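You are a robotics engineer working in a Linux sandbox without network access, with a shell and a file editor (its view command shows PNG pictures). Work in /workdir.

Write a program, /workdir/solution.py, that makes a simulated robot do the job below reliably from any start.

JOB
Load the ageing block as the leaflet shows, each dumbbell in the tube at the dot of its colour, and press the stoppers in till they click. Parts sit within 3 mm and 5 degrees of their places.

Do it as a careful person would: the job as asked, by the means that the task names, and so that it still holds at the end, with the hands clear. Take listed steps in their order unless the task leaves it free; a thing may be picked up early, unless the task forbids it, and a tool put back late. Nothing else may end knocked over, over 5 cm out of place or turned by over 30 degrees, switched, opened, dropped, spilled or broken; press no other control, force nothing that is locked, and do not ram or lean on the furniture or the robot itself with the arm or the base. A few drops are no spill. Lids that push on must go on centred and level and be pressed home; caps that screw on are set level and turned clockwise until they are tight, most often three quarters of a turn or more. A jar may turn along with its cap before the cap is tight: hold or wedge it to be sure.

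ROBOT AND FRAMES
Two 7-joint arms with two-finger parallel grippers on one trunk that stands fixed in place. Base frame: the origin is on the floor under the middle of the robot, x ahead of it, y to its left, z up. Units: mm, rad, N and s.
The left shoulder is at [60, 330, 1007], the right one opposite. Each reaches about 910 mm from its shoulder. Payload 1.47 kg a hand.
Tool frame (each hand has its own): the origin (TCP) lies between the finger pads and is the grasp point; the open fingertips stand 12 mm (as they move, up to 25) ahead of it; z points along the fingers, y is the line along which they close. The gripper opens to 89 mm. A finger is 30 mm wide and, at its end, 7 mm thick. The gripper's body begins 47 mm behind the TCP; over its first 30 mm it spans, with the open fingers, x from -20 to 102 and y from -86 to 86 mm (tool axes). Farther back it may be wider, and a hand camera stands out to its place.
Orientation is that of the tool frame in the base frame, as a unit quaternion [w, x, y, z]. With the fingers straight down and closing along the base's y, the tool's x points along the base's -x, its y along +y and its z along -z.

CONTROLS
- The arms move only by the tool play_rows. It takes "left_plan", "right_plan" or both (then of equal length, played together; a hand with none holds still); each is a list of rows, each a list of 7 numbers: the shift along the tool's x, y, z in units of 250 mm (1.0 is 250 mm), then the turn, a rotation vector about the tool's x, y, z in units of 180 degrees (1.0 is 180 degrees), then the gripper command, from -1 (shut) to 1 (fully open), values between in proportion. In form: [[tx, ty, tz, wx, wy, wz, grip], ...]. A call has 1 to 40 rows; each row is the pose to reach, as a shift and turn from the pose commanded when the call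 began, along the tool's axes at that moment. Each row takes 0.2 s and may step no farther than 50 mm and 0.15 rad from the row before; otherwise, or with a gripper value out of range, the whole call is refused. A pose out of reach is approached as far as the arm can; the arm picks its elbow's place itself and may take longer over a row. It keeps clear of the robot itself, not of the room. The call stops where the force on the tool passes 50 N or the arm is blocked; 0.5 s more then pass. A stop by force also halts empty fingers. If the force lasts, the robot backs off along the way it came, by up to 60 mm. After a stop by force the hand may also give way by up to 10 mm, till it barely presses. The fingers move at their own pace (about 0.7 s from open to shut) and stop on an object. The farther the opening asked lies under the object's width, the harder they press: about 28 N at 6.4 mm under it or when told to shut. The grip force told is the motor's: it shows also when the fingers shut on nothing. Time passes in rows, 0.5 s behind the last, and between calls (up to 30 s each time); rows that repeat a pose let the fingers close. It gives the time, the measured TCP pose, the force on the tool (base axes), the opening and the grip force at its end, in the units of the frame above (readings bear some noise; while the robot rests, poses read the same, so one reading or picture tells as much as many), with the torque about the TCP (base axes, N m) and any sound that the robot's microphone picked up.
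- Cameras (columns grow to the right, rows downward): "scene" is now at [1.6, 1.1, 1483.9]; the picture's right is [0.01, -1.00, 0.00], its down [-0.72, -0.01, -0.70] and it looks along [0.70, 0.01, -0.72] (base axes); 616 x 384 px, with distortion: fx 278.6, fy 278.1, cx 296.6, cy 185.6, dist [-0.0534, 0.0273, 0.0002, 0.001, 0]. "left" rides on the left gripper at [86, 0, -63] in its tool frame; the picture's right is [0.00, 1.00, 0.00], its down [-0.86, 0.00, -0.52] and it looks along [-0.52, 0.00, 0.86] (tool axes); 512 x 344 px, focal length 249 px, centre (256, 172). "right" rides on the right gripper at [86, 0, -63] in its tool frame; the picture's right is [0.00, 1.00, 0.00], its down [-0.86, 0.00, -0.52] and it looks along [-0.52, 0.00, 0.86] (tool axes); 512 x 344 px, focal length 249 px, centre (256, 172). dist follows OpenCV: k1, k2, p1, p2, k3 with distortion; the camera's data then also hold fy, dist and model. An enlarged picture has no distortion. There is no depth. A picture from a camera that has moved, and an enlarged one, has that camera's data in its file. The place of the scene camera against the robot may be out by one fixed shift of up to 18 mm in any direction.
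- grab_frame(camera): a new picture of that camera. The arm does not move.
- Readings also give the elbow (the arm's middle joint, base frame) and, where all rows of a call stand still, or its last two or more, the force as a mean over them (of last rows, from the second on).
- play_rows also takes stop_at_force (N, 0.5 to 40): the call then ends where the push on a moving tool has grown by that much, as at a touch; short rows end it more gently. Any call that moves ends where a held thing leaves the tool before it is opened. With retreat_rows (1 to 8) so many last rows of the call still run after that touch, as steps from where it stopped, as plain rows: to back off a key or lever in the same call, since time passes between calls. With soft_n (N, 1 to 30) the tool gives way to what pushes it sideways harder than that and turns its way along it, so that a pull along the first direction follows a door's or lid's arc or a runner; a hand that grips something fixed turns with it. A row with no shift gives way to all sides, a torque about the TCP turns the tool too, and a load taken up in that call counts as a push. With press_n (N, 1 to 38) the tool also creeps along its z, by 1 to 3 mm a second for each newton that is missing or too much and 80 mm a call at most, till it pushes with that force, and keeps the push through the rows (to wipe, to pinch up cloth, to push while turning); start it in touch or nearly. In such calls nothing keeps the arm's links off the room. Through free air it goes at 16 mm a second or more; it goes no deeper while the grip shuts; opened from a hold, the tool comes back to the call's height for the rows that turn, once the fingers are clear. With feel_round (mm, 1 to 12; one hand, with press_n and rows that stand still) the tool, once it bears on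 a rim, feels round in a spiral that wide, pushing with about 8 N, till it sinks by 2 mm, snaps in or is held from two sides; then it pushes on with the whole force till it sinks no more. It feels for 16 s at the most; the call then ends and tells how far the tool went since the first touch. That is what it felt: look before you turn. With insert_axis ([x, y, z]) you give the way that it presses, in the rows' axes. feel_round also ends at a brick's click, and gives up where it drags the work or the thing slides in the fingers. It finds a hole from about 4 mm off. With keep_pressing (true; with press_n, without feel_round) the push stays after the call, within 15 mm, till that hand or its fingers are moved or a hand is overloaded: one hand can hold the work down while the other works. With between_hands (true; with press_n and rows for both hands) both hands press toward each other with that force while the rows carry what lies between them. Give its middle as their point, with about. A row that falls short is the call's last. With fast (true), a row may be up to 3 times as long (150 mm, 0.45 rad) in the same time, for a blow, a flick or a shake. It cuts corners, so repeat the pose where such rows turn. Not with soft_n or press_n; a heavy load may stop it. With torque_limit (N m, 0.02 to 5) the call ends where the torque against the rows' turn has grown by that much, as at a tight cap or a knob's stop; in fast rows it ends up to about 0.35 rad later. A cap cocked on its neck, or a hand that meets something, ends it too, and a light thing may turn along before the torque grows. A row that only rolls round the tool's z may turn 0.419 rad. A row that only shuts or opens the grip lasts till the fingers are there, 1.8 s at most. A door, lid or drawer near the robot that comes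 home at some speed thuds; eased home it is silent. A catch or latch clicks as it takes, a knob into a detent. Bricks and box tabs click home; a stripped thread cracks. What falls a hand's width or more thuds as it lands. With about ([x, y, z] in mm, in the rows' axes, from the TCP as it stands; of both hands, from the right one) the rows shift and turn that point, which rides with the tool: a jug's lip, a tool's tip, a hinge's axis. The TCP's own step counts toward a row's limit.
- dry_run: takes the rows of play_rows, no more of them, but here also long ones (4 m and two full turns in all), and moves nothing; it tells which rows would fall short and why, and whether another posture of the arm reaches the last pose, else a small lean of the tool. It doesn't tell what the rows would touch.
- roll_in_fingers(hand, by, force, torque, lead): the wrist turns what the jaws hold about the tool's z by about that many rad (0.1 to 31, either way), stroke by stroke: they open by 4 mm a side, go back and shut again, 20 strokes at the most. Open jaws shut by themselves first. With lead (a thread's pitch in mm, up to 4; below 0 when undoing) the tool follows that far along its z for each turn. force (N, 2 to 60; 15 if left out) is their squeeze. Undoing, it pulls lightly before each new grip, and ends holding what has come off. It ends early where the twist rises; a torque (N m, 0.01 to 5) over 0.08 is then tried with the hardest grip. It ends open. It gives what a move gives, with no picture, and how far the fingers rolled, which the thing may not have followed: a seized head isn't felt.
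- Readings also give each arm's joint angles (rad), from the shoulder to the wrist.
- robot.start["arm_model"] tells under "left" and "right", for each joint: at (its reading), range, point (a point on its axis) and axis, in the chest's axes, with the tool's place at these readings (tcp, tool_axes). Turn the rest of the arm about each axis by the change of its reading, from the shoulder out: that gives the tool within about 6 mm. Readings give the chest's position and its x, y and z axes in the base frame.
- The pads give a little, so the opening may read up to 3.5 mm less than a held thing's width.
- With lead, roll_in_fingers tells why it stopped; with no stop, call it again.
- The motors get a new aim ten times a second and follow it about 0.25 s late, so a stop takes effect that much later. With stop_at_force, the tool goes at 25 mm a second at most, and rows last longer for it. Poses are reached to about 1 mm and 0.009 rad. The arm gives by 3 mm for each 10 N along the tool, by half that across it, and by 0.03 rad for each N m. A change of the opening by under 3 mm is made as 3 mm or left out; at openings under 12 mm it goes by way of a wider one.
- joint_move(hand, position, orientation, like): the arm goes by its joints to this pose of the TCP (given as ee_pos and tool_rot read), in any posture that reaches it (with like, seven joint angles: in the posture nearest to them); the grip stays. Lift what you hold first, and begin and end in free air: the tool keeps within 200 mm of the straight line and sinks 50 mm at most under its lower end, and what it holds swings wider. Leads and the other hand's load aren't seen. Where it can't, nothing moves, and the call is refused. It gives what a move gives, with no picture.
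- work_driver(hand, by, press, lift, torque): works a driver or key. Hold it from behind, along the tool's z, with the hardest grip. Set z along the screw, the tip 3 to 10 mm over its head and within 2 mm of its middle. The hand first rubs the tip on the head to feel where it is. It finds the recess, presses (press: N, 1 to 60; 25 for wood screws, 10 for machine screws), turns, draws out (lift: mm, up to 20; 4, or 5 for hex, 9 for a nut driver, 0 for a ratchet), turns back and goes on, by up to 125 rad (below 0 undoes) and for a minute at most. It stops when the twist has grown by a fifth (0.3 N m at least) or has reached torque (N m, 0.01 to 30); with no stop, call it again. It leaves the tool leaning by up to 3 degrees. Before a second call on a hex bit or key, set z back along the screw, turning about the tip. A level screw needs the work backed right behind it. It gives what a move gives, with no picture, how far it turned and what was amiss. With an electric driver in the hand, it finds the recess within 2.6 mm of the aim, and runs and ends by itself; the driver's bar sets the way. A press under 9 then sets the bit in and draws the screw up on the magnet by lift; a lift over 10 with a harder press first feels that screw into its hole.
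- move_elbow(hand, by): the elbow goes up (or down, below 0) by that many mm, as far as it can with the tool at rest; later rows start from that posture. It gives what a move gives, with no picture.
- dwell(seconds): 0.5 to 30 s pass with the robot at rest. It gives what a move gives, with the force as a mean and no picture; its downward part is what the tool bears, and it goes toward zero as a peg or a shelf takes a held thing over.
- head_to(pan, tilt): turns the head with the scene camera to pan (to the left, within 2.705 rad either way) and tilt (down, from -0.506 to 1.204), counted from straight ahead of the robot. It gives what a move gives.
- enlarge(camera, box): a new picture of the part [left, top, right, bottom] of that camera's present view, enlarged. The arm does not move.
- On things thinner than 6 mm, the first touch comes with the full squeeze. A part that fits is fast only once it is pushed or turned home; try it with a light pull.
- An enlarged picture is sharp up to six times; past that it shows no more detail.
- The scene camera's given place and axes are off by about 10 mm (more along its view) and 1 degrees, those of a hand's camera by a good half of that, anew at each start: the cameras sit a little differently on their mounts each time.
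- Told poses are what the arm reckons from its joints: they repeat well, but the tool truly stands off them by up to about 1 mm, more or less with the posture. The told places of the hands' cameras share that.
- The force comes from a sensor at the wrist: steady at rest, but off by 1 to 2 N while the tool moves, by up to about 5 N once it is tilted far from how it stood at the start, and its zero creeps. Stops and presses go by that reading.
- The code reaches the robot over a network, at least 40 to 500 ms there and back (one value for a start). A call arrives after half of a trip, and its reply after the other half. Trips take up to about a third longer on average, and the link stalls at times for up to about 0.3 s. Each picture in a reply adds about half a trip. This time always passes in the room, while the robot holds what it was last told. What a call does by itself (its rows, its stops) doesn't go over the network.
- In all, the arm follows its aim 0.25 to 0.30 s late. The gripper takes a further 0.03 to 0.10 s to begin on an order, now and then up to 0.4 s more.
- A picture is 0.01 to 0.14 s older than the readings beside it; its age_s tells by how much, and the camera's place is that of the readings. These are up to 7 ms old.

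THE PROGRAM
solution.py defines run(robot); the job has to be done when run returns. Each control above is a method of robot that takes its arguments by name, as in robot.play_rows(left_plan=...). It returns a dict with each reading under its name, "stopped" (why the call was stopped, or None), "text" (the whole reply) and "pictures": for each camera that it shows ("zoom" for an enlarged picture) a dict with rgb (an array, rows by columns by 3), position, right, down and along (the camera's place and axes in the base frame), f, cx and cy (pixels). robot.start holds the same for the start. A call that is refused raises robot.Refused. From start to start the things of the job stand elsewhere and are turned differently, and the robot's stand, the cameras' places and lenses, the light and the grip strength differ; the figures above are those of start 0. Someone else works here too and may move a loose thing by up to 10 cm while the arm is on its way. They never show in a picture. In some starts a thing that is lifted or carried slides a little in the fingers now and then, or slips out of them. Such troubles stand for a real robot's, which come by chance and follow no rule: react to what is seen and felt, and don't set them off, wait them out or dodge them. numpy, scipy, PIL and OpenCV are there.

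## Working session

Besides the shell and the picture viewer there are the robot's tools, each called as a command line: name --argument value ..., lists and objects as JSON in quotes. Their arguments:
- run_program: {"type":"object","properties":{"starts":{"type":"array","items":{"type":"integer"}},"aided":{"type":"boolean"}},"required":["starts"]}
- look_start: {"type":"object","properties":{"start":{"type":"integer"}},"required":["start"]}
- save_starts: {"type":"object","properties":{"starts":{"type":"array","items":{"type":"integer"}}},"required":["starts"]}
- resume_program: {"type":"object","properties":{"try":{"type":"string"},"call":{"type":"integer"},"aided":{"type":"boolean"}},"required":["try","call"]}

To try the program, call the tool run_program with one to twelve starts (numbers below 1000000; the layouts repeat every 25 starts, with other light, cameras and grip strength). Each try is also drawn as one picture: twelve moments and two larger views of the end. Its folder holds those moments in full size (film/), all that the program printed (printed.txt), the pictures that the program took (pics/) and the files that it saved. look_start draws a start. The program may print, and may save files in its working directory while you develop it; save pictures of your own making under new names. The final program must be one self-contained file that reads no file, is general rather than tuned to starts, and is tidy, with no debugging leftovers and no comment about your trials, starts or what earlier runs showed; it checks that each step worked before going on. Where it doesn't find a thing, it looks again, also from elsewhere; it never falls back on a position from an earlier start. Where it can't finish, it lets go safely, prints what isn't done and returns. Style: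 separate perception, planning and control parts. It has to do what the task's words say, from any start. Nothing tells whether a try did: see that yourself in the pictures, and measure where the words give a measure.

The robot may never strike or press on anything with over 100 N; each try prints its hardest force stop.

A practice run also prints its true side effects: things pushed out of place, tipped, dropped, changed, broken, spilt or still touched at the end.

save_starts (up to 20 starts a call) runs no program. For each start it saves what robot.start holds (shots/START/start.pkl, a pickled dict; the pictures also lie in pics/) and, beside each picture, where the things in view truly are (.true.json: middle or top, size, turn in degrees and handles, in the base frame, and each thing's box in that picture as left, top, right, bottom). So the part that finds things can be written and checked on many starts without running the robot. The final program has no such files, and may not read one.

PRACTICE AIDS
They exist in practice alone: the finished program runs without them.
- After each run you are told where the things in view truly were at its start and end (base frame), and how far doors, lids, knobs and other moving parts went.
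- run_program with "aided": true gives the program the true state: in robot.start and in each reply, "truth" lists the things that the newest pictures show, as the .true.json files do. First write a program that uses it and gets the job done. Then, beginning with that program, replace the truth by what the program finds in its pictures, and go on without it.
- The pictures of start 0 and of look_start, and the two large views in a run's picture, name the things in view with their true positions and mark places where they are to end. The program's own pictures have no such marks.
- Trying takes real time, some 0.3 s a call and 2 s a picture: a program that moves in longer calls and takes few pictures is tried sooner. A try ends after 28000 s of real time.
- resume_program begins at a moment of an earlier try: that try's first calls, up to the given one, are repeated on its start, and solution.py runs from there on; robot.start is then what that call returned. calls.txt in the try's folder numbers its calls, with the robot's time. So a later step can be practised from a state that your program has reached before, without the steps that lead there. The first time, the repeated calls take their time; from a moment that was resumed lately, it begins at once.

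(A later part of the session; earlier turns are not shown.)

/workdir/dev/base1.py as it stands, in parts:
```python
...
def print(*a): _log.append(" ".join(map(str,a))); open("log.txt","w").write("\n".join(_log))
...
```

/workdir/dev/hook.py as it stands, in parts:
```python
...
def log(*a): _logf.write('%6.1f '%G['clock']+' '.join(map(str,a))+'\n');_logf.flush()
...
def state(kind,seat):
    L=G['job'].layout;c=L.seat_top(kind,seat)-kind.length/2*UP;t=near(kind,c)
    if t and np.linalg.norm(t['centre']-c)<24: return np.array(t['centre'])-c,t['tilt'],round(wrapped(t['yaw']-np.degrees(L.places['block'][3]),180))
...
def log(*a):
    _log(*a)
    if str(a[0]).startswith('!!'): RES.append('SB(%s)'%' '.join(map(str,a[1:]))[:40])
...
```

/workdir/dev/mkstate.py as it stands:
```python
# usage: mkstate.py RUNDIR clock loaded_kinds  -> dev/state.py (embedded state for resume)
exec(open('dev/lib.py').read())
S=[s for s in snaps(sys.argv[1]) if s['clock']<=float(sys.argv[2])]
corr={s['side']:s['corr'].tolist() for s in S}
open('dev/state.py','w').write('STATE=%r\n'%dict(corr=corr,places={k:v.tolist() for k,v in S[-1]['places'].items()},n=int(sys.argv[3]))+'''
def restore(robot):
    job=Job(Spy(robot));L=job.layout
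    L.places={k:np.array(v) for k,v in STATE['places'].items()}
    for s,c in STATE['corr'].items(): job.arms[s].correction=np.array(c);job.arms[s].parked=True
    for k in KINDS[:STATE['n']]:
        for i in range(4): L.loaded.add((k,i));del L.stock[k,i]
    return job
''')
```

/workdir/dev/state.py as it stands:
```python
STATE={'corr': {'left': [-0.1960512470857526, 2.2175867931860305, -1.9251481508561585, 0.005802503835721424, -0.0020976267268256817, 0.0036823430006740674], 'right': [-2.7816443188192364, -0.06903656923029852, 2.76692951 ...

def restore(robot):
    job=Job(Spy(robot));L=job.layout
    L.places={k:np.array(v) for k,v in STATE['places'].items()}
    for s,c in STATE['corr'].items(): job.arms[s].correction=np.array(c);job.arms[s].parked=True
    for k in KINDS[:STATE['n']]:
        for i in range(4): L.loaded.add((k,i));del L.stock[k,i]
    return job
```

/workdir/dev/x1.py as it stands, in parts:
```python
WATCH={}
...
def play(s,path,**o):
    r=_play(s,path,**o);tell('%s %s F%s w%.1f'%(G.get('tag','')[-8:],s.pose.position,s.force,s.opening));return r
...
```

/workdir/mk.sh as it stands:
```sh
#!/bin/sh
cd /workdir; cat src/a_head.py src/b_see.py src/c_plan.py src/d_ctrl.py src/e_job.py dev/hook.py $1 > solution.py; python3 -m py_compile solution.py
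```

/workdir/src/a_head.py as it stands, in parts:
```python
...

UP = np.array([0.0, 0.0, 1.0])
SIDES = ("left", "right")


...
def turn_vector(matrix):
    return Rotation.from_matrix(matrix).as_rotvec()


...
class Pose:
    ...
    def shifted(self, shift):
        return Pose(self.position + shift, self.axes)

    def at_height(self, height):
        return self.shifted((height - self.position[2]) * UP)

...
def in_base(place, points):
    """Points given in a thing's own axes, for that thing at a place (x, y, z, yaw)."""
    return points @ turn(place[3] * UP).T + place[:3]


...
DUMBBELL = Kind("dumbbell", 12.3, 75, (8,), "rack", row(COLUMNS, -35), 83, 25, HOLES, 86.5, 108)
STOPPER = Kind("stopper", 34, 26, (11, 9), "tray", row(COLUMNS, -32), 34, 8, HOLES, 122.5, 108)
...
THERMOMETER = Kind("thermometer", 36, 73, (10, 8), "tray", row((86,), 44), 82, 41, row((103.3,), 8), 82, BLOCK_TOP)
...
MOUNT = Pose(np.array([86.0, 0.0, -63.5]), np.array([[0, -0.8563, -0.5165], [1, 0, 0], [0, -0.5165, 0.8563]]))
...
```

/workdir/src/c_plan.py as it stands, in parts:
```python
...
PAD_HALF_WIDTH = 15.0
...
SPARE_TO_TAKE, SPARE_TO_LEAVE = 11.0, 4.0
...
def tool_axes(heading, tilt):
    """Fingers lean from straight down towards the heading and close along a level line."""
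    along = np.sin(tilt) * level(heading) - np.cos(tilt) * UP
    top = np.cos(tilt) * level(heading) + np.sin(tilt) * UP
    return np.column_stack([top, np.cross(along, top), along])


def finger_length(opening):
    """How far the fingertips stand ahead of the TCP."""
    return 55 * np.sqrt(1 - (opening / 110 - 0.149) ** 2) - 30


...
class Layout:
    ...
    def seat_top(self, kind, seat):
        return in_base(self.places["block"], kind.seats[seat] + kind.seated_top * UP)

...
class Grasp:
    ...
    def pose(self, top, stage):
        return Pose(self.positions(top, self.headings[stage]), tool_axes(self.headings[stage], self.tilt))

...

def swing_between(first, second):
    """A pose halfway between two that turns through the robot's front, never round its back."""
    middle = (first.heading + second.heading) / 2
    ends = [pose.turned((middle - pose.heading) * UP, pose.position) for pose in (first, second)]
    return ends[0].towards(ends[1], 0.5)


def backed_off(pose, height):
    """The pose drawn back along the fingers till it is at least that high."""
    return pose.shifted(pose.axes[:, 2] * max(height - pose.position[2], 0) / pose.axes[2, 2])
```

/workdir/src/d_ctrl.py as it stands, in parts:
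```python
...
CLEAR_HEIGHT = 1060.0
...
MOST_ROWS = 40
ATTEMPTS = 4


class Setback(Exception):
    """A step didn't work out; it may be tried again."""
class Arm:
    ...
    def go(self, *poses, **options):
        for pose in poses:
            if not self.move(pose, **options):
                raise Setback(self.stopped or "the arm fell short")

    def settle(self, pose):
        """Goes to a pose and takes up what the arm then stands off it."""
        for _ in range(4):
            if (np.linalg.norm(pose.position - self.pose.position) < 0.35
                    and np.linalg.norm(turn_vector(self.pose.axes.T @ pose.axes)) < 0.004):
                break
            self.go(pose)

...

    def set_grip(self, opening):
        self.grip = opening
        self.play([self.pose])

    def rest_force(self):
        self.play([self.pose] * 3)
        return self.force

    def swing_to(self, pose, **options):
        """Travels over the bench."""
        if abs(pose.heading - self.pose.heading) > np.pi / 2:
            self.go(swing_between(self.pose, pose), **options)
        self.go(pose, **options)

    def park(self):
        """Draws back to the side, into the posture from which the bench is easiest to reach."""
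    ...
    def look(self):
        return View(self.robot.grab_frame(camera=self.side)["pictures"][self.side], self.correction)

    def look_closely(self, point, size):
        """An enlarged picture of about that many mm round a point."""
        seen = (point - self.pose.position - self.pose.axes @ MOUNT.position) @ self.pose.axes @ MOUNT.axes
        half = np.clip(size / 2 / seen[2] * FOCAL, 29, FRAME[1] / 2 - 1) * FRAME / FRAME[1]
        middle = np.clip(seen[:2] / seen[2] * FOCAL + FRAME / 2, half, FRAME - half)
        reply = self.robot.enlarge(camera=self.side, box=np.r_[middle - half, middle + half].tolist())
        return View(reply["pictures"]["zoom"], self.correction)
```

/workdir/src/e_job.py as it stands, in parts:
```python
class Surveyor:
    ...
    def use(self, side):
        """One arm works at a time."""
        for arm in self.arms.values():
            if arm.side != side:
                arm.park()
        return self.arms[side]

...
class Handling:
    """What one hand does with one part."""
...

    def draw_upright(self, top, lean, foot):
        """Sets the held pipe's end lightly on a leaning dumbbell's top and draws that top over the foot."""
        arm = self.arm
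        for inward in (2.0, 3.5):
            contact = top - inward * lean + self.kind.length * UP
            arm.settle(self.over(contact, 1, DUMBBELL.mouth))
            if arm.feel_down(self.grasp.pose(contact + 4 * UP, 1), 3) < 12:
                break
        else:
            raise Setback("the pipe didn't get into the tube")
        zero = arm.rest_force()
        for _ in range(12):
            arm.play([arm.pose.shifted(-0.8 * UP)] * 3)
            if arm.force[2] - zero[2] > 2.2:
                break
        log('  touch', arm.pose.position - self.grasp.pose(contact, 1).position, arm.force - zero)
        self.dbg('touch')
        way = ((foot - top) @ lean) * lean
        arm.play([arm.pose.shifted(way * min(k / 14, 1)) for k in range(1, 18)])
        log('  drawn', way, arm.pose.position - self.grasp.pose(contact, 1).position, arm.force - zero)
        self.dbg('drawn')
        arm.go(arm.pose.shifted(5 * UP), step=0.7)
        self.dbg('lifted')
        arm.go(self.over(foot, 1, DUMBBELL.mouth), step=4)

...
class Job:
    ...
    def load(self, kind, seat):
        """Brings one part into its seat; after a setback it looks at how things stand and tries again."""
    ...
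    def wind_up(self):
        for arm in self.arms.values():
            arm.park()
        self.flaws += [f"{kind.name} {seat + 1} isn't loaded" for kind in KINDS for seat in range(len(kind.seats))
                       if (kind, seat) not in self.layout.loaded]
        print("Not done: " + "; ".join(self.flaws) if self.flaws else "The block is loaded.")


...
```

```bash
cd /workdir && cut -c1-200 runs/021_start34/log.txt
```

```text
 815.5 stopper 3 left t31 h-45>-15 c0 w34 z987
 822.9   track tray [-1.03 -0.86  0.   -0.  ] 0.85/0.85 0.77
 826.8   locate stopper [0.32 0.23 0.  ] 1.17 1.00
 848.5   track block [ 0.14  0.07  0.   -0.  ] 0.81/0.81 0.64
 848.5 seen by scene
 850.6       t/insert [651.8 237.9 992.5] F[ 1.5  0.7 -0.7] w33.9 ([652.0, 237.0, 879.0], 0) ([652.0, 239.0, 888.0], 0) None
 851.6       t/insert [652.4 236.7 992.7] F[ 1.3  0.7 -0.5] w33.9 ([652.0, 237.0, 879.0], 0) ([652.0, 239.0, 888.0], 0) None
 852.7       t/insert [651.6 237.9 992.3] F[ 1.5  0.7 -0.7] w33.9 ([652.0, 237.0, 879.0], 0) ([652.0, 239.0, 888.0], 0) None
 853.7       t/insert [652.5 237.4 993. ] F[ 1.4  0.5 -0.4] w33.9 ([652.0, 237.0, 879.0], 0) ([652.0, 239.0, 888.0], 0) None
 856.5       t/insert [652.4 237.7 971.7] F[1.4 0.9 2.1] w33.9 ([652.0, 237.0, 880.0], 0) ([652.0, 238.0, 888.0], 0) None
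 856.5   insert [0. 0. 0.] 4 1.5 [1.4 0.9 2.1]
 858.2       /release [652.1 237.6 969.7] F[1.4  0.73 0.04] w38.4 ([651.0, 237.0, 880.0], 0) ([652.0, 239.0, 888.0], 0) None
 859.8       /release [651.6 237.8 996.6] F[ 1.3  0.8 -0.2] w38.4 ([651.0, 237.0, 880.0], 0) ([652.0, 239.0, 888.0], 0) None
 861.0       op/press [651.7 237.8 996.6] F[ 1.36  0.85 -0.23] w14.4 ([651.0, 237.0, 880.0], 0) ([652.0, 239.0, 888.0], 0) None
 862.0       op/press [652.  238.1 984.2] F[ 1.6  0.6 -0.4] w14.4 ([651.0, 237.0, 880.0], 0) ([652.0, 239.0, 888.0], 0) None
 863.1       op/press [651.7 237.  984.3] F[ 1.5  0.7 -0.5] w14.4 ([651.0, 237.0, 880.0], 0) ([652.0, 239.0, 888.0], 0) None
 864.1       op/press [652.5 238.5 985.6] F[ 1.4  0.9 -0.2] w14.4 ([651.0, 237.0, 880.0], 0) ([652.0, 239.0, 888.0], 0) None
 865.1       op/press [651.5 237.  984.6] F[ 1.3  0.6 -0.4] w14.4 ([651.0, 237.0, 880.0], 0) ([652.0, 239.0, 888.0], 0) None
 866.6       op/press [651.5 237.1 984.6] F[ 1.22  0.71 -0.45] w14.4 ([651.0, 237.0, 880.0], 0) ([652.0, 239.0, 888.0], 0) None
 868.2       op/press [652.3 237.1 982.5] F[1.01 1.06 5.04] w14.4 ([652.0, 237.0, 880.0], 0) ([652.0, 239.0, 888.0], 0) None
 869.8       op/press [653.2 237.5 982.5] F[ 0.52  0.79 10.14] w14.4 ([652.0, 237.0, 880.0], 1) ([653.0, 239.0, 888.0], 1) None
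 871.5       op/press [653.5 237.3 982.3] F[ 0.31  0.91 16.13] w14.4 ([652.0, 237.0, 879.0], 1) ([653.0, 239.0, 888.0], 1) None
 873.1       op/press [653.  237.5 981. ] F[ 0.08  0.91 20.29] w14.4 ([652.0, 237.0, 879.0], 1) ([653.0, 239.0, 888.0], 1) None
 873.1   press True [-1.14  0.2  20.74]
 875.5       op/press [651.7 237.2 984.6] F[ 1.3  0.8 -0.9] w14.4 ([655.0, 237.0, 880.0], 4) ([653.0, 239.0, 888.0], 0) None
 876.6       op/press [ 651.7  237.6 1004.9] F[1.5 0.9 0.2] w14.4 ([656.0, 237.0, 879.0], 7) ([653.0, 239.0, 888.0], 0) None
 877.8       op/press [ 651.7  238.1 1004.5] F[ 1.22  0.92 -0.44] w38.4 ([656.0, 237.0, 879.0], 7) ([653.0, 239.0, 888.0], 0) None
 877.8   locate stopper [0.6  0.08 0.  ] 1.07 0.97
 877.8   placed stopper 0 None
 883.5 stopper 2 left t31 h-45>-40 c0 w34 z1002
 890.6   track tray [ 0.06 -0.31  0.   -0.  ] 0.97/0.97 0.83
 895.8   locate stopper [0.29 0.16 0.  ] 1.13 1.00
 917.4   track block [ 0.02 -0.29  0.   -0.  ] 0.76/0.76 0.69
 917.4 seen by left
 917.4   held insert [-0.63  1.18  0.35] 1 w 33.6
 920.5       t/insert [652.1 186.5 993.6] F[ 1.5  0.5 -1. ] w33.9 ([653.0, 188.0, 879.0], 0) ([652.0, 188.0, 888.0], 0) ([652.0, 187.0, 963.0], 1)
 921.6       t/insert [651.5 187.5 992.1] F[ 1.6  0.8 -0.5] w33.9 ([653.0, 188.0, 879.0], 0) ([652.0, 188.0, 888.0], 0) ([651.0, 188.0, 961.0], 1)
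 922.7       t/insert [652.  187.6 993.3] F[ 1.4  0.6 -0.6] w33.9 ([653.0, 188.0, 879.0], 0) ([652.0, 188.0, 888.0], 0) ([651.0, 189.0, 963.0], 1)
 923.8       t/insert [651.6 186.5 991.6] F[ 1.5  0.6 -0.9] w33.9 ([653.0, 188.0, 879.0], 0) ([652.0, 188.0, 888.0], 0) ([651.0, 187.0, 961.0], 1)
 926.4       t/insert [651.7 187.2 971.3] F[ 1.9  0.7 -0.5] w33.9 ([652.0, 188.0, 880.0], 0) ([652.0, 188.0, 888.0], 0) ([651.0, 188.0, 941.0], 1)
 926.4   insert [0. 0. 0.] 4 1.1 [ 1.9  0.7 -0.5]
 927.6       /release [651.7 187.3 971.3] F[ 1.88  0.65 -0.4 ] w38.4 ([652.0, 188.0, 879.0], 0) ([652.0, 188.0, 888.0], 0) ([652.0, 188.0, 940.0], 0)
 929.3       /release [652.  187.3 997. ] F[ 1.5  0.8 -0.5] w38.4 ([652.0, 188.0, 879.0], 0) ([652.0, 188.0, 888.0], 0) ([652.0, 188.0, 940.0], 0)
 930.5       op/press [652.1 187.3 996.9] F[ 1.46  0.7  -0.58] w14.4 ([652.0, 188.0, 879.0], 0) ([652.0, 188.0, 888.0], 0) ([652.0, 188.0, 940.0], 0)
 931.5       op/press [650.9 187.7 984.3] F[ 1.5  0.7 -0.7] w14.4 ([652.0, 188.0, 879.0], 0) ([652.0, 188.0, 888.0], 0) ([652.0, 188.0, 940.0], 0)
 932.7       op/press [652.4 187.4 985.7] F[ 1.2  0.6 -0.6] w14.4 ([652.0, 188.0, 879.0], 0) ([652.0, 188.0, 888.0], 0) ([652.0, 188.0, 940.0], 0)
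 933.7       op/press [651.1 187.  984.7] F[ 1.4  0.6 -0.4] w14.4 ([652.0, 188.0, 879.0], 0) ([652.0, 188.0, 888.0], 0) ([652.0, 188.0, 940.0], 0)
 934.8       op/press [651.1 187.  984.6] F[ 1.5  0.9 -0.7] w14.4 ([652.0, 188.0, 879.0], 0) ([652.0, 188.0, 888.0], 0) ([652.0, 188.0, 940.0], 0)
 936.2       op/press [651.1 186.9 984.7] F[ 1.54  0.89 -0.69] w14.4 ([652.0, 188.0, 879.0], 0) ([652.0, 188.0, 888.0], 0) ([652.0, 188.0, 940.0], 0)
 937.8       op/press [652.5 187.4 982.5] F[1.36 0.42 4.1 ] w14.4 ([652.0, 188.0, 879.0], 0) ([652.0, 188.0, 888.0], 0) ([652.0, 188.0, 940.0], 0)
 939.5       op/press [652.9 187.3 982.3] F[1.08 0.59 9.2 ] w14.4 ([653.0, 188.0, 879.0], 0) ([652.0, 188.0, 888.0], 0) ([652.0, 188.0, 940.0], 0)
 941.1       op/press [653.6 187.3 982. ] F[ 0.4   0.72 14.84] w14.4 ([653.0, 188.0, 879.0], 1) ([652.0, 188.0, 888.0], 1) ([653.0, 188.0, 940.0], 1)
 942.7       op/press [653.8 187.6 981.5] F[ 0.92  0.25 18.98] w14.4 ([653.0, 188.0, 879.0], 0) ([652.0, 188.0, 888.0], 0) ([653.0, 188.0, 939.0], 3)
 944.3       op/press [653.3 186.8 981. ] F[ 0.17  1.18 24.35] w14.4 ([653.0, 187.0, 879.0], 1) ([653.0, 188.0, 888.0], 1) ([653.0, 187.0, 939.0], 1)
 944.3   press True [-1.37  0.29 25.04]
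 946.8       op/press [651.9 187.4 984.1] F[ 1.5  0.7 -0.6] w14.4 ([652.0, 188.0, 880.0], 1) ([652.0, 188.0, 888.0], 0) ([652.0, 188.0, 939.0], 0)
 947.8       op/press [ 651.5  187.9 1004.5] F[ 1.6  0.9 -0.8] w14.4 ([652.0, 188.0, 880.0], 1) ([652.0, 188.0, 888.0], 0) ([652.0, 188.0, 939.0], 0)
 949.0       op/press [ 651.8  188.2 1004.9] F[ 1.58  0.74 -0.87] w38.4 ([652.0, 188.0, 880.0], 1) ([652.0, 188.0, 888.0], 0) ([652.0, 188.0, 939.0], 0)
 949.0   locate stopper [-0.13 -0.76  0.  ] 1.14 0.98
 950.5   placed stopper 1 None
```

```bash
cd /workdir && grep -l "press_n" runs/*/solution.py dev/* 2>/dev/null | head; grep -h -B2 -A6 "press_n" $(grep -l "press_n" runs/*/solution.py | tail -1) | head -60; ls dev; sed -n 535,548p runs/021_start34/calls.txt
```

```text
runs/008_start3/solution.py
runs/009_start2/solution.py
runs/010_start2/solution.py
runs/011_start11/solution.py
dev/base1.py
        extra=[l for l in L['text'].split('\n') if not l.startswith(('left_','right_','chest','head','clock','left joints','right joints'))]
        print(tag,s.side[0],p,'err',s.p-p,Rot.from_matrix(s.R@R.T).as_rotvec()*1e3,'F',L[s.side+'_contact_force'],L[s.side+'_torque'],'w',L[s.side+'_opening'],L[s.side+'_finger_force'],L['stopped'] or '',extra or '',[k for k in L if 'sound' in k] or '')
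        if L['stopped'] or 'press_n' in kw: s.P=s.p
        return L
    def jm(s,p,R,like=[0,-0.3,0,1.3,0,1.0,0]):
        s.last=s.r.joint_move(hand=s.side,position=[float(v) for v in p],orientation=[float(v) for v in quat(R)],like=like);s.P=np.array(p,float);s.Q=R
    def snap(s,tag,X=None,size=80,cam=None):
        p=s.p;R=s.R
        if X is None: r=s.r.grab_frame(camera=s.side);pic=r['pictures'][s.side]
base0.py
base1.py
cal.pkl
collect.py
dbg.py
drop.py
fing.py
hook.py
layouts.pkl
lib.py
mkstate.py
p0.py
sn.py
snaps.py
state.py
t1.py
t2.py
t3.py
t4.py
t5.py
t6.py
t7.py
t_cal.py
t_geo.py
t_plan.py
t_th.py
tjob.py
tl.py
x1.py
535 856.5 s play_rows
536 858.2 s play_rows
537 859.8 s play_rows
538 861.0 s play_rows
539 862.0 s play_rows
540 863.1 s play_rows
541 864.1 s play_rows
542 865.1 s play_rows
543 866.6 s play_rows
544 868.2 s play_rows
545 869.8 s play_rows
546 871.5 s play_rows
547 873.1 s play_rows
548 875.5 s play_rows
```

```bash
cd /workdir && cat > dev/x2.py <<'E'
exec_x1=True
def press(self, top, most):
    arm, axes = self.arm, self.grasp.pose(top, 1).axes
    arm.set_grip(14)
    corner=np.array([-PAD_HALF_WIDTH, 0, finger_length(14)])
    start = Pose(top + 3 * UP - axes @ corner, axes)
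    seat=WATCH['seat']
    def show(tag,zero=0): log('  P',tag,arm.pose.position+arm.pose.axes@corner-top,'rot',turn_vector(arm.pose.axes@axes.T)*1e3,'F',arm.force-zero,'snap' in arm.text)
    if seat==0:
        arm.go(start.shifted(25*UP));show('free')
        for d in [1]*4+[3]*4+[0.3]*3: arm.play([arm.pose.shifted(-d*UP)]*3);show('down%.1f'%d)
    arm.go(start);zero=arm.rest_force();show('start',zero)
    if seat==0:
        for n in (3,10,18,26,18,10,4,1):
            arm.play([arm.pose]*5,press_n=n,insert_axis=(arm.pose.axes.T@-UP).tolist());show('press_n %d'%n,zero)
            if n==3: log(arm.text)
    else:
        for d in [4,3,3,3,3,3,3,-3,-3,-3,-3,-3,-3,-4]:
            arm.play([arm.pose.shifted(-d/2*UP)]+[arm.pose.shifted(-d*UP)]*3);show('step %d'%d,zero)
    arm.go(start.shifted(20 * UP))
    arm.set_grip(self.grasp.width + SPARE_TO_LEAVE)
    return True
Handling.press=press
E
./mk.sh "dev/state.py dev/x1.py dev/x2.py"
```

```text
(no output)
```

resume_program --try "020_start34" --call 508 --aided true

```text
start 34: the program ran to its end; ended at 980 s after 112 calls; force stops 0; side effects: none; picture: runs/022_start34/film.png
truly, at the start (base frame, mm): ageing block middle [644.0, 140.0, 855.0], turned -90.0 degrees; ageing tube middle [652.0, 520.0, 888.0], turned -71.0 degrees; small dumbbell middle [612.0, 392.0, 875.0], turned -71.0 degrees; vent pipe middle [695.0, -49.0, 873.0], turned -102.0 degrees; ageing tube middle [669.0, 469.0, 888.0], turned -71.0 degrees; small dumbbell middle [577.0, 494.0, 875.0], turned -71.0 degrees; vent pipe middle [686.0, -92.0, 873.0], turned -102.0 degrees; ageing tube middle [687.0, 418.0, 888.0], turned -71.0 degrees; small dumbbell middle [630.0, 341.0, 875.0], turned -71.0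 degrees; vent pipe middle [677.0, -135.0, 873.0], turned -102.0 degrees; ageing tube middle [704.0, 367.0, 888.0], turned -71.0 degrees; vent pipe middle [668.0, -178.0, 873.0], turned -102.0 degrees; dial thermometer middle [659.0, -222.0, 875.0], turned -102.0 degrees; stopper middle [619.0, -42.0, 851.0], turned -102.0 degrees; stopper middle [608.0, -95.0, 851.0], turned -102.0 degrees; stopper middle [597.0, -148.0, 851.0], turned -102.0 degrees
truly, at the end (base frame, mm): ageing block middle [644.0, 140.0, 855.0], turned -90.0 degrees; ageing tube middle [652.0, 138.0, 888.0], turned -91.0 degrees; small dumbbell middle [652.0, 237.0, 879.0], turned -91.0 degrees; vent pipe middle [695.0, -49.0, 873.0], turned -102.0 degrees; ageing tube middle [652.0, 189.0, 888.0], turned -93.0 degrees; small dumbbell middle [652.0, 189.0, 880.0], turned -90.0 degrees; vent pipe middle [686.0, -92.0, 873.0], turned -102.0 degrees; ageing tube middle [652.0, 239.0, 888.0], turned -46.0 degrees; small dumbbell middle [652.0, 137.0, 879.0], turned -90.0 degrees; vent pipe middle [677.0, -136.0, 873.0], turned -102.0 degrees; ageing tube middle [652.0, 88.0, 888.0], turned -71.0 degrees; small dumbbell middle [652.0, 88.0, 879.0], turned -89.0 degrees; vent pipe middle [668.0, -178.0, 873.0], turned -102.0 degrees; dial thermometer middle [659.0, -223.0, 875.0], turned -102.0 degrees; stopper middle [619.0, -43.0, 851.0], turned -102.0 degrees; stopper middle [608.0, -95.0, 851.0], turned -102.0 degrees
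t=980
```

```bash
cd /workdir; grep -A1 "op/press" runs/022_start34/log.txt | grep -v "^--" | sed 's/.*op\/press.*w[0-9.]* /   T /' | awk '/^   T/{t=$0;next}{print $0 t}' | sed 's/\.0,/,/g; s/\.0\]/]/g' | cut -c1-210; grep -A22 "press_n 3 " runs/022_start34/log.txt | cut -c1-200 | grep -v "right_\|joint"
```

```text
 883.4   P press_n 3 [-0.04  0.03  0.63] rot [ 0.48 -6.19  2.07] F [0.23 0.1  2.81] False
 883.4 clock: 883.4
left_ee_pos: [651.5, 237.8, 982.4]
left_tool_rot: [0.034, 0.955, -0.125, 0.268]
left_contact_force: [1.5, 0.9, 3.8]
left_mean force: [1.36, 0.88, 2.17]
left_torque: [-0.08, 0.18, -0.07]
left_opening: 14.4
left_finger_force: 0.1
left_elbow: [138.0, 282.1, 1289.9]
chest position: [-0.0, -0.1, 1007.1]
chest axes: [[1.0, 0.0, 0.0001], [0.0, 1.0, 0.0], [-0.0001, 0.0, 1.0]]
```

```bash
cd /workdir && cat > dev/pl.py <<'E'
import sys,re
t=''
for l in open(sys.argv[1]+'/log.txt'):
    l=l.rstrip()
    if re.match(r' *[\d.]+       ',l): t=l.split(' w')[-1][4:].replace('.0,',',').replace('.0]',']')
    elif '  P ' in l or 'SETBACK' in l or 'Traceback' in l or 'Error' in l: print(l[7:],t)
E
python3 dev/pl.py runs/022_start34 | cut -c1-200
```

```text
  P free [ 0.15  0.61 28.13] rot [ 3.42 -2.7   0.55] F [ 1.4  0.9 -0.5] False  None ([652, 239, 888], 0) None
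  P down1.0 [ 0.45  0.66 26.93] rot [ 1.51 -2.44  0.02] F [ 1.32  1.04 -0.6 ] False  None ([652, 239, 888], 0) None
  P down1.0 [ 0.25  0.76 25.83] rot [ 1.51 -2.44  0.02] F [ 1.4   0.91 -0.44] False  None ([652, 239, 888], 0) None
  P down1.0 [ 0.35  0.56 24.83] rot [ 1.51 -2.44  0.02] F [ 1.23  0.57 -0.54] False  None ([652, 239, 888], 0) None
  P down1.0 [ 0.35  0.86 23.83] rot [ 1.51 -2.44  0.02] F [ 1.36  0.62 -0.63] False  None ([652, 239, 888], 0) None
  P down3.0 [ 0.05  0.46 20.43] rot [ 1.51 -2.44  0.02] F [ 1.2   0.66 -0.17] False  None ([652, 239, 888], 0) None
  P down3.0 [ 0.35  0.16 17.43] rot [ 1.51 -2.44  0.02] F [ 1.52  0.78 -0.55] False  None ([652, 239, 888], 0) None
  P down3.0 [ 0.15  0.36 14.43] rot [ 1.51 -2.44  0.02] F [ 1.28  0.87 -0.56] False  None ([652, 239, 888], 0) None
  P down3.0 [ 0.35  0.61 11.63] rot [ 3.42 -2.7   0.55] F [ 1.28  0.87 -0.43] False  None ([652, 239, 888], 0) None
  P down0.3 [ 0.35  0.46 11.63] rot [ 1.51 -2.44  0.02] F [ 1.27  0.81 -0.39] False  None ([652, 239, 888], 0) None
  P down0.3 [ 0.45  0.66 10.53] rot [ 1.51 -2.44  0.02] F [ 1.29  0.69 -0.42] False  None ([652, 239, 888], 0) None
  P down0.3 [ 0.55  0.66 10.63] rot [ 1.51 -2.44  0.02] F [ 1.28  0.69 -0.39] False  None ([652, 239, 888], 0) None
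  P start [-0.35  0.16  2.43] rot [ 1.51 -2.44  0.02] F [0. 0. 0.] False  None ([652, 239, 888], 0) None
  P press_n 3 [-0.04  0.03  0.63] rot [ 0.48 -6.19  2.07] F [0.23 0.1  2.81] False  None ([652, 239, 888], 0) None
  P press_n 10 [ 1.33 -0.05  0.53] rot [ -2.26 -12.2    1.5 ] F [-0.34  0.    9.37] False  None ([652, 239, 888], 1) None
  P press_n 18 [2.97 0.4  0.13] rot [ -3.86 -20.31   3.44] F [-1.24 -0.35 16.53] False  None ([653, 239, 888], 1) None
  P press_n 26 [ 3.74 -0.38 -0.36] rot [ -6.6  -26.32   2.86] F [-3.85 -0.06 24.37] True  None ([654, 238, 888], 2) None
  P press_n 18 [ 3.37 -0.1  -0.27] rot [ -3.86 -20.31   3.44] F [-2.   -0.14 20.38] False  None ([653, 239, 888], 2) None
  P press_n 10 [ 1.53  0.15 -0.57] rot [ -2.26 -12.2    1.5 ] F [-1.    0.   12.68] False  None ([653, 239, 888], 1) None
  P press_n 4 [ 0.96  0.33 -0.47] rot [ 0.48 -6.19  2.07] F [-0.29 -0.13  5.82] False  None ([652, 239, 888], 0) None
  P press_n 1 [-0.25  0.1  -0.27] rot [ 2.89 -2.63  2.46] F [ 0.47 -0.18  2.7 ] False  None ([652, 239, 888], 0) None
  P start [-0.19  0.23  3.33] rot [-3.2   1.12 -0.11] F [0. 0. 0.] False  None ([651, 189, 888], 0) ([651, 189, 940], 0)
  P step 4 [0.36 0.21 0.73] rot [-3.86 -0.69  0.07] F [-0.33  0.    2.62] False  None ([651, 189, 888], 0) ([651, 189, 940], 0)
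  P step 3 [ 0.86 -0.14  0.53] rot [-5.68 -4.13  2.25] F [-0.71  0.27  6.24] False  None ([652, 189, 888], 0) ([652, 189, 940], 0)
  P step 3 [1.44 0.01 0.53] rot [-10.81  -6.94   0.95] F [-1.14 -0.07  9.9 ] False  None ([652, 189, 888], 1) ([652, 189, 940], 1)
  P step 3 [1.67 0.12 0.33] rot [-10.31 -11.21   1.82] F [-1.15 -0.09 13.26] False  None ([652, 189, 888], 0) ([653, 189, 940], 1)
  P step 3 [ 2.13 -0.2   0.43] rot [-11.16 -13.54   1.34] F [-1.65  0.16 16.  ] False  None ([652, 189, 888], 1) ([653, 189, 940], 1)
  P step 3 [ 2.64  0.06 -0.26] rot [-12.47 -17.15   1.7 ] F [-1.51 -0.54 19.03] False  None ([653, 189, 888], 1) ([654, 189, 940], 3)
  P step 3 [ 2.75 -0.28 -0.76] rot [-17.25 -17.46   2.69] F [-3.26 -0.76 23.02] True  None ([653, 189, 888], 1) ([654, 188, 939], 1)
  P step -3 [ 2.47 -0.07 -0.77] rot [-13.63 -14.68   1.02] F [-2.3  -0.61 19.62] False  None ([653, 189, 888], 1) ([654, 189, 939], 1)
  P step -3 [ 2.11  0.05 -0.77] rot [-12.97 -12.88   0.84] F [-1.67 -0.96 15.99] False  None ([653, 189, 888], 1) ([653, 189, 939], 1)
  P step -3 [ 1.91  0.04 -0.67] rot [-9.65 -9.41  1.63] F [-0.84 -0.28 12.21] False  None ([653, 189, 888], 0) ([653, 189, 939], 0)
  P step -3 [ 1.56  0.12 -0.67] rot [-7.   -7.75  2.61] F [ 0.06 -0.21  8.65] False  None ([653, 189, 888], 0) ([653, 189, 939], 0)
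  P step -3 [ 1.26  0.16 -0.57] rot [-5.68 -4.13  2.25] F [ 0.39 -0.12  5.1 ] False  None ([652, 189, 888], 0) ([652, 189, 939], 0)
  P step -3 [-0.02  0.26 -0.27] rot [-2.05 -1.35  0.57] F [0.42 0.2  2.14] False  None ([652, 189, 888], 1) ([651, 189, 939], 1)
  P step -4 [-0.59 -0.57  2.93] rot [-3.2   1.12 -0.11] F [-0.06  0.21 -0.25] False  None ([652, 189, 888], 0) ([652, 189, 939], 0)
```

```bash
cd /workdir && python3 - <<'E'
import re
s=open('src/e_job.py').read()
a=s.index('    def press(self, top, most):');b=s.index('    def draw_upright')
s=s[:a]+'''    def press(self, top, most):
        """Presses a stopper down with the corners of the fingertips; tells whether it clicked.

        The arm yields sideways under load. That would rock the tube and the dumbbell in it, so it is taken out.
        """
        arm, axes = self.arm, self.grasp.pose(top, 1).axes
        corner = np.array([-PAD_HALF_WIDTH, 0, finger_length(PRESS_OPENING)])
        arm.set_grip(PRESS_OPENING)
        arm.settle(Pose(top + 4 * UP - axes @ corner, axes))
        zero, start = arm.rest_force(), arm.pose.point(corner)
        sent, shift, loads, drifts = np.zeros(3), -5 * UP, [], []
        for _ in range(20):
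            arm.creep(shift)
            sent, force, moved = sent + shift, arm.force - zero, arm.pose.point(corner) - start
            log('  P', moved, force, sent)
            clicked = "snap" in arm.text
            if clicked or force[2] > most or moved[2] < -11:
                break
            loads.append(force[2])
            drifts.append(moved - sent - SIDE_GIVE * force)
            shift = (plan_counter_shift(loads, drifts, force[2] + 3.3) - sent) * FLAT - 3 * UP
        log('  press', clicked, force)
        arm.creep(moved[2] * UP - sent, 3 * UP)
        log('  P', arm.pose.point(corner) - start, arm.force - zero)
        arm.go(arm.pose.shifted(22 * UP))
        arm.set_grip(self.grasp.width + SPARE_TO_LEAVE)
        return clicked

'''+s[b:]
open('src/e_job.py','w').write(s)
s=open('src/a_head.py').read()
s=s.replace('''UP = np.array([0.0, 0.0, 1.0])
''','''UP = np.array([0.0, 0.0, 1.0])
FLAT = np.array([1.0, 1.0, 0.0])
''').replace('''    def at_height(self, height):''','''    def point(self, offset):
        return self.position + self.axes @ offset

    def at_height(self, height):''')
open('src/a_head.py','w').write(s)
s=open('src/c_plan.py').read()
s=s.replace('''def swing_between(''','''def plan_counter_shift(loads, drifts, load):
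    """The shift that cancels the hand's drift at a load, from its drifts at the loads so far."""
    return -load * np.dot(loads, drifts) / (np.dot(loads, loads) + 4)


def swing_between(''')
open('src/c_plan.py','w').write(s)
s=open('src/d_ctrl.py').read()
s=s.replace('''ATTEMPTS = 4
''','''ATTEMPTS = 4
PRESS_OPENING = 14.0
SIDE_GIVE = 0.5
''').replace('''    def set_grip(''','''    def creep(self, *shifts):
        """Makes small shifts slowly and evenly, then rests so that the force is a mean."""
        path = [self.pose]
        for shift in shifts:
            count, begin = min(int(np.linalg.norm(shift) / 0.8) + 1, 30), path[-1]
            path += [begin.shifted(shift * (k + 1) / count) for k in range(count)]
        self.play(path[1:] + path[-1:] * 3)

    def set_grip(''')
open('src/d_ctrl.py','w').write(s)
E
cat > dev/x3.py <<'E'
_p=Handling.press
def states(r):
    L=G['job'].layout;out={}
    for cam in ('scene','left','right'):
        G['truth']=r.grab_frame(camera=cam)['truth']
        for k in range(4):
            st=state(DUMBBELL,k)
            if st: out[k]=st[1]
        if len(out)==4: break
    return [out.get(k) for k in range(4)]
def press(h,top,most):
    r=_p(h,top,most)
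    for k in range(REPEAT): _p(h,top+np.r_[np.random.uniform(-1,1,2),0],21)
    return r
Handling.press=press
REPEAT=4
def run(robot):
    job=restore(robot)
    try:
        for seat in range(4): job.load(STOPPER,seat);job.arms['left'].park();job.arms['right'].park();print(states(robot))
    except Exception as e: log(traceback.format_exc());print('EXC',repr(e)[:80])
    pickle.dump(G['snaps'],open('snaps.pkl','wb'));print(*RES,'t=%.0f'%G['clock'])
E
./mk.sh "dev/state.py dev/x1.py dev/x3.py"
```

```text
(no output)
```

resume_program --try "020_start34" --call 508 --aided true

```text
start 34: the program ran to its end; ended at 1742 s after 503 calls; force stops 0; side effects: none; picture: runs/023_start34/film.png
truly, at the start (base frame, mm): ageing block middle [644.0, 140.0, 855.0], turned -90.0 degrees; ageing tube middle [652.0, 520.0, 888.0], turned -71.0 degrees; small dumbbell middle [612.0, 392.0, 875.0], turned -71.0 degrees; vent pipe middle [695.0, -49.0, 873.0], turned -102.0 degrees; ageing tube middle [669.0, 469.0, 888.0], turned -71.0 degrees; small dumbbell middle [577.0, 494.0, 875.0], turned -71.0 degrees; vent pipe middle [686.0, -92.0, 873.0], turned -102.0 degrees; ageing tube middle [687.0, 418.0, 888.0], turned -71.0 degrees; small dumbbell middle [630.0, 341.0, 875.0], turned -71.0 degrees; vent pipe middle [677.0, -135.0, 873.0], turned -102.0 degrees; ageing tube middle [704.0, 367.0, 888.0], turned -71.0 degrees; vent pipe middle [668.0, -178.0, 873.0], turned -102.0 degrees; dial thermometer middle [659.0, -222.0, 875.0], turned -102.0 degrees; stopper middle [619.0, -42.0, 851.0], turned -102.0 degrees; stopper middle [608.0, -95.0, 851.0], turned -102.0 degrees; stopper middle [597.0, -148.0, 851.0], turned -102.0 degrees
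truly, at the end (base frame, mm): ageing block middle [644.0, 140.0, 855.0], turned -90.0 degrees; ageing tube middle [652.0, 138.0, 888.0], turned -91.0 degrees; small dumbbell middle [652.0, 237.0, 879.0], turned -92.0 degrees; vent pipe middle [694.0, -49.0, 873.0], turned -102.0 degrees; ageing tube middle [653.0, 189.0, 888.0], turned -92.0 degrees; small dumbbell middle [653.0, 189.0, 879.0], turned -90.0 degrees; vent pipe middle [686.0, -92.0, 873.0], turned -102.0 degrees; ageing tube middle [653.0, 239.0, 888.0], turned -46.0 degrees; small dumbbell middle [652.0, 137.0, 879.0], turned -90.0 degrees; vent pipe middle [677.0, -136.0, 873.0], turned -102.0 degrees; ageing tube middle [651.0, 89.0, 888.0], turned -71.0 degrees; small dumbbell middle [652.0, 89.0, 879.0], turned -89.0 degrees; vent pipe middle [668.0, -179.0, 873.0], turned -102.0 degrees; dial thermometer middle [659.0, -223.0, 875.0], turned -102.0 degrees; stopper middle [651.0, 89.0, 939.0], turned -68.0 degrees; stopper middle [652.0, 138.0, 939.0], turned -97.0 degrees
[0, 0, 0, 0]
[0, 0, 0, 0]
[0, 0, 0, 0]
[0, 0, 0, 0]
SB(stopper 3 it isn't where it was) t=1741
```

```bash
cd /workdir; python3 dev/pl.py runs/023_start34 | cut -c1-170 | awk 'NR<=18 || (NR>80 && NR<104)'; grep "  press" runs/023_start34/log.txt | cut -c1-70 | awk 'NR%5==1'; python3 dev/pl.py runs/023_start34 | grep -o "\], [0-9]*)" | sort | uniq -c
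```

```text
  P [ 0.65 -0.06 -2.9 ] [-0.27  0.23  2.99] [ 0.  0. -5.]  None ([652, 239, 888], 0) None
  P [ 0.68  0.42 -3.1 ] [-0.26 -0.21  6.47] [-1.14  0.26 -8.  ]  None ([652, 239, 888], 0) None
  P [ 0.06 -0.   -3.  ] [ 0.53  0.63 10.12] [ -2.66  -0.21 -11.  ]  None ([652, 239, 888], 0) None
  P [-0.03  0.38 -3.2 ] [ 0.35  0.23 14.16] [ -3.39  -0.01 -14.  ]  None ([652, 239, 888], 0) None
  P [ 0.3   0.26 -3.29] [-0.03  0.37 18.37] [ -4.14  -0.19 -17.  ]  None ([652, 239, 888], 0) None
  P [ 0.15  0.07 -4.19] [ 0.69  0.35 20.95] [ -5.19  -0.28 -20.  ]  None ([652, 239, 888], 0) None
  P [ 0.09 -0.46 -1.6 ] [-0.14  0.42 -0.13]  None ([652, 239, 888], 0) None
  P [ 0.36 -0.11 -4.5 ] [0.5  0.1  1.84] [ 0.  0. -5.]  None ([652, 239, 888], 0) None
  P [ 0.4  -0.31 -4.6 ] [ 0.47 -0.26  6.31] [-0.14  0.2  -8.  ]  None ([652, 239, 888], 0) None
  P [ 0.92 -0.12 -4.6 ] [-0.07 -0.13 10.41] [ -0.42   0.55 -11.  ]  None ([652, 239, 888], 0) None
  P [ 0.64  0.06 -4.7 ] [ 0.19 -0.3  14.13] [ -1.45   0.79 -14.  ]  None ([652, 239, 888], 0) None
  P [ 0.65  0.23 -4.69] [ 0.43 -0.93 17.68] [ -2.19   0.84 -17.  ]  None ([652, 239, 888], 0) None
  P [ 1.43  0.31 -4.79] [-0.61 -0.92 21.65] [ -2.86   0.62 -20.  ]  None ([652, 239, 888], 0) None
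  P [ 0.68 -0.22 -2.  ] [ 0.07 -0.06 -0.14]  None ([652, 239, 888], 0) None
  P [-0.2 -0.2 -4.5] [-0.39  0.06  0.64] [ 0.  0. -5.]  None ([652, 239, 888], 0) None
  P [ 0.13 -0.16 -4.6 ] [-0.54  0.35  4.64] [ 0.    0.13 -8.  ]  None ([652, 239, 888], 0) None
  P [ 0.95  0.07 -4.8 ] [-1.05 -0.35  8.5 ] [ -0.57   0.71 -11.  ]  None ([653, 239, 888], 1) None
  P [ 0.12  0.13 -4.8 ] [-0.19  0.07 11.43] [ -2.32   0.76 -14.  ]  None ([652, 239, 888], 0) None
  P [ 0.35  0.03 -3.3 ] [-0.28  0.25  8.96] [ -1.19   0.24 -11.  ]  None ([651, 138, 888], 0) ([651, 138, 940], 0)
  P [ 0.87 -0.23 -3.4 ] [-0.66  0.35 12.58] [ -2.07   0.41 -14.  ]  None ([651, 138, 888], 0) ([652, 138, 940], 0)
  P [ 0.38 -0.01 -3.49] [ 0.04  0.13 16.15] [ -3.49   0.81 -17.  ]  None ([651, 138, 888], 0) ([652, 138, 940], 0)
  P [-0.32  0.44 -4.79] [ 0.53 -0.07 18.89] [ -4.45   1.03 -20.  ]  None ([651, 138, 888], 0) ([651, 138, 939], 0)
  P [ 0.7 -0.3 -1.4] [ 0.29  0.03 -0.04]  None ([651, 138, 888], 0) ([651, 138, 939], 0)
  P [-0.1 -0.7 -4.8] [0.31 0.19 0.09] [ 0.  0. -5.]  None ([651, 138, 888], 0) ([651, 138, 939], 0)
  P [ 0.75 -0.58 -4.7 ] [-0.29  0.2   4.46] [ 0.02  0.06 -8.  ]  None ([651, 138, 888], 0) ([652, 138, 939], 0)
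  P [ 0.15  0.08 -4.9 ] [ 0.08 -0.36  7.79] [ -1.26   1.09 -11.  ]  None ([651, 138, 888], 0) ([651, 139, 939], 0)
  P [ 0.38  0.35 -5.  ] [-0.44 -0.84 11.42] [ -1.91   1.29 -14.  ]  None ([651, 139, 888], 0) ([652, 139, 939], 0)
  P [ 0.06  0.45 -4.9 ] [-0.06 -0.69 14.87] [ -2.96   1.07 -17.  ]  None ([651, 139, 888], 0) ([651, 139, 939], 0)
  P [ 0.46  0.45 -4.89] [-0.51 -0.86 18.63] [ -3.69   0.82 -20.  ]  None ([651, 139, 888], 0) ([651, 139, 939], 0)
  P [ 0.33  0.13 -4.99] [-0.06  0.13 22.31] [ -4.78   0.52 -23.  ]  None ([651, 139, 888], 0) ([651, 139, 939], 0)
  P [ 0.4 -0.7 -2.4] [ 0.09  0.17 -0.29]  None ([651, 139, 888], 0) ([651, 139, 939], 0)
  P [ 0.02  0.41 -4.6 ] [-0.12 -0.19  1.48] [ 0.  0. -5.]  None ([651, 139, 888], 0) ([651, 139, 939], 0)
  P [ 1.02 -0.14 -4.8 ] [-0.69  0.15  6.07] [-0.09 -0.58 -8.  ]  None ([652, 139, 888], 0) ([652, 138, 939], 0)
  P [ 0.17 -0.16 -4.8 ] [0.19 0.16 8.55] [ -1.95  -0.64 -11.  ]  None ([651, 139, 888], 0) ([651, 138, 939], 0)
  P [ 0.13 -0.08 -4.9 ] [ 0.14 -0.42 12.09] [ -2.68  -0.64 -14.  ]  None ([651, 139, 888], 0) ([651, 139, 939], 0)
  P [ 0.05 -0.32 -4.89] [-0.19 -0.33 15.64] [ -3.49  -0.92 -17.  ]  None ([651, 139, 888], 0) ([651, 138, 939], 0)
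  P [-0.73 -0.21 -4.79] [ 0.71 -0.29 19.44] [ -4.34  -1.03 -20.  ]  None ([651, 139, 888], 0) ([651, 138, 939], 0)
  P [-0.19 -0.48 -4.79] [ 0.1  -0.28 23.26] [ -4.62  -1.19 -23.  ]  None ([651, 138, 888], 0) ([651, 138, 939], 0)
  P [ 0.4 -0.2 -2.5] [-0.22 -0.12 -0.11]  None ([651, 139, 888], 0) ([651, 139, 939], 0)
  P [ 0.1  0.  -4.5] [0.3  0.38 0.9 ] [ 0.  0. -5.]  None ([651, 139, 888], 0) ([651, 139, 939], 0)
  P [ 0.53 -0.17 -4.6 ] [-0.09  0.58  4.61] [ 0.04  0.15 -8.  ]  None ([651, 139, 888], 0) ([652, 139, 939], 0)
 881.2   press True [ 0.69  0.35 20.95]
1095.1   press True [ 0.09 -1.12 22.25]
1307.5   press True [ 0.53 -0.07 18.89]
1567.6   press True [ 0.2  -0.6  21.73]
    337 ], 0)
     11 ], 1)
```

View /workdir/runs/023_start34/film.png

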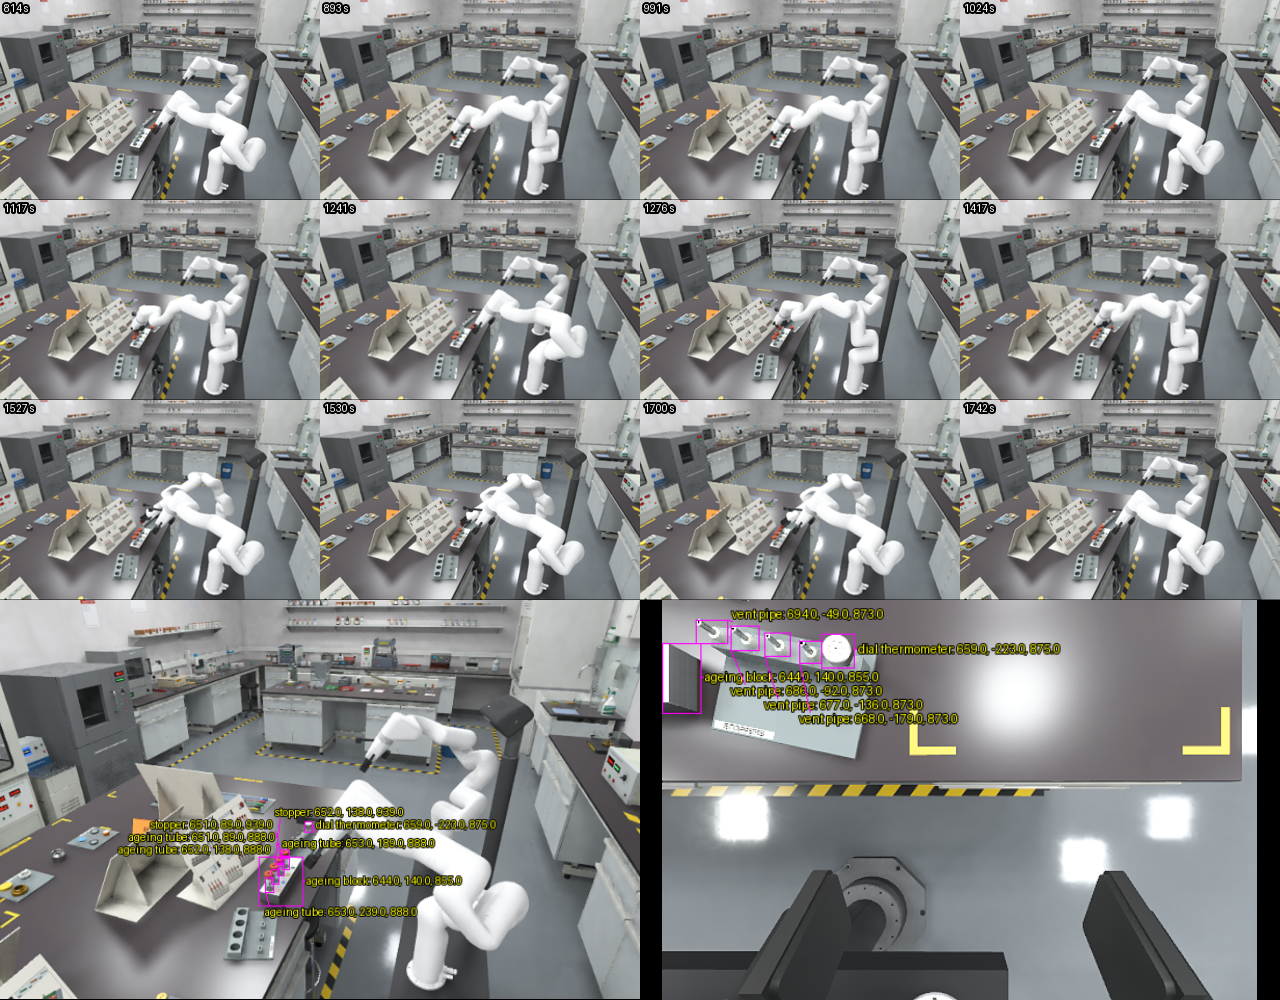

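```bash
cd /workdir && tail -2 runs/020_start34/calls.txt; python3 dev/mkstate.py runs/020_start34 1400 4; cat > dev/x4.py <<'E'
def run(robot):
    job=restore(robot);L=job.layout;L.loaded.add((THERMOMETER,0));del L.stock[THERMOMETER,0]
    def names(r): return ''.join({'ageing block':'B','ageing tube':'T','small dumbbell':'d','vent pipe':'v','stopper':'s','dial thermometer':'m'}.get(t['name'],'_') for t in r['truth'])
    for cam in ('scene','left','right'): print(cam,names(robot.grab_frame(camera=cam)))
    mid=in_base(L.places['block'],np.array([-23,8,70.]))
    r=robot.enlarge(camera='scene',box=[190,150,310,225]);print(names(r))
    for side,h in (('left',-50),('left',0),('right',50)):
        arm=job.surveyor.use(side);axes=tool_axes(np.radians(h),np.radians(80))
        pose=Pose(mid-axes@MOUNT.position-250*axes@MOUNT.axes[:,2],axes)
        try: arm.swing_to(backed_off(pose,CLEAR_HEIGHT));arm.go(pose)
        except Setback as e: print(e)
        arm.rest_force();arm.look();print(side,h,names(G))
        for k in range(4): arm.look_closely(L.seat_top(DUMBBELL,k)-15*UP,70)
    job.wind_up()
    pickle.dump(G['snaps'],open('snaps.pkl','wb'));print(*RES,'t=%.0f'%G['clock'])
E
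./mk.sh "dev/state.py dev/x4.py"
```

```text
886 1402.8 s play_rows
887 1403.8 s joint_move
```

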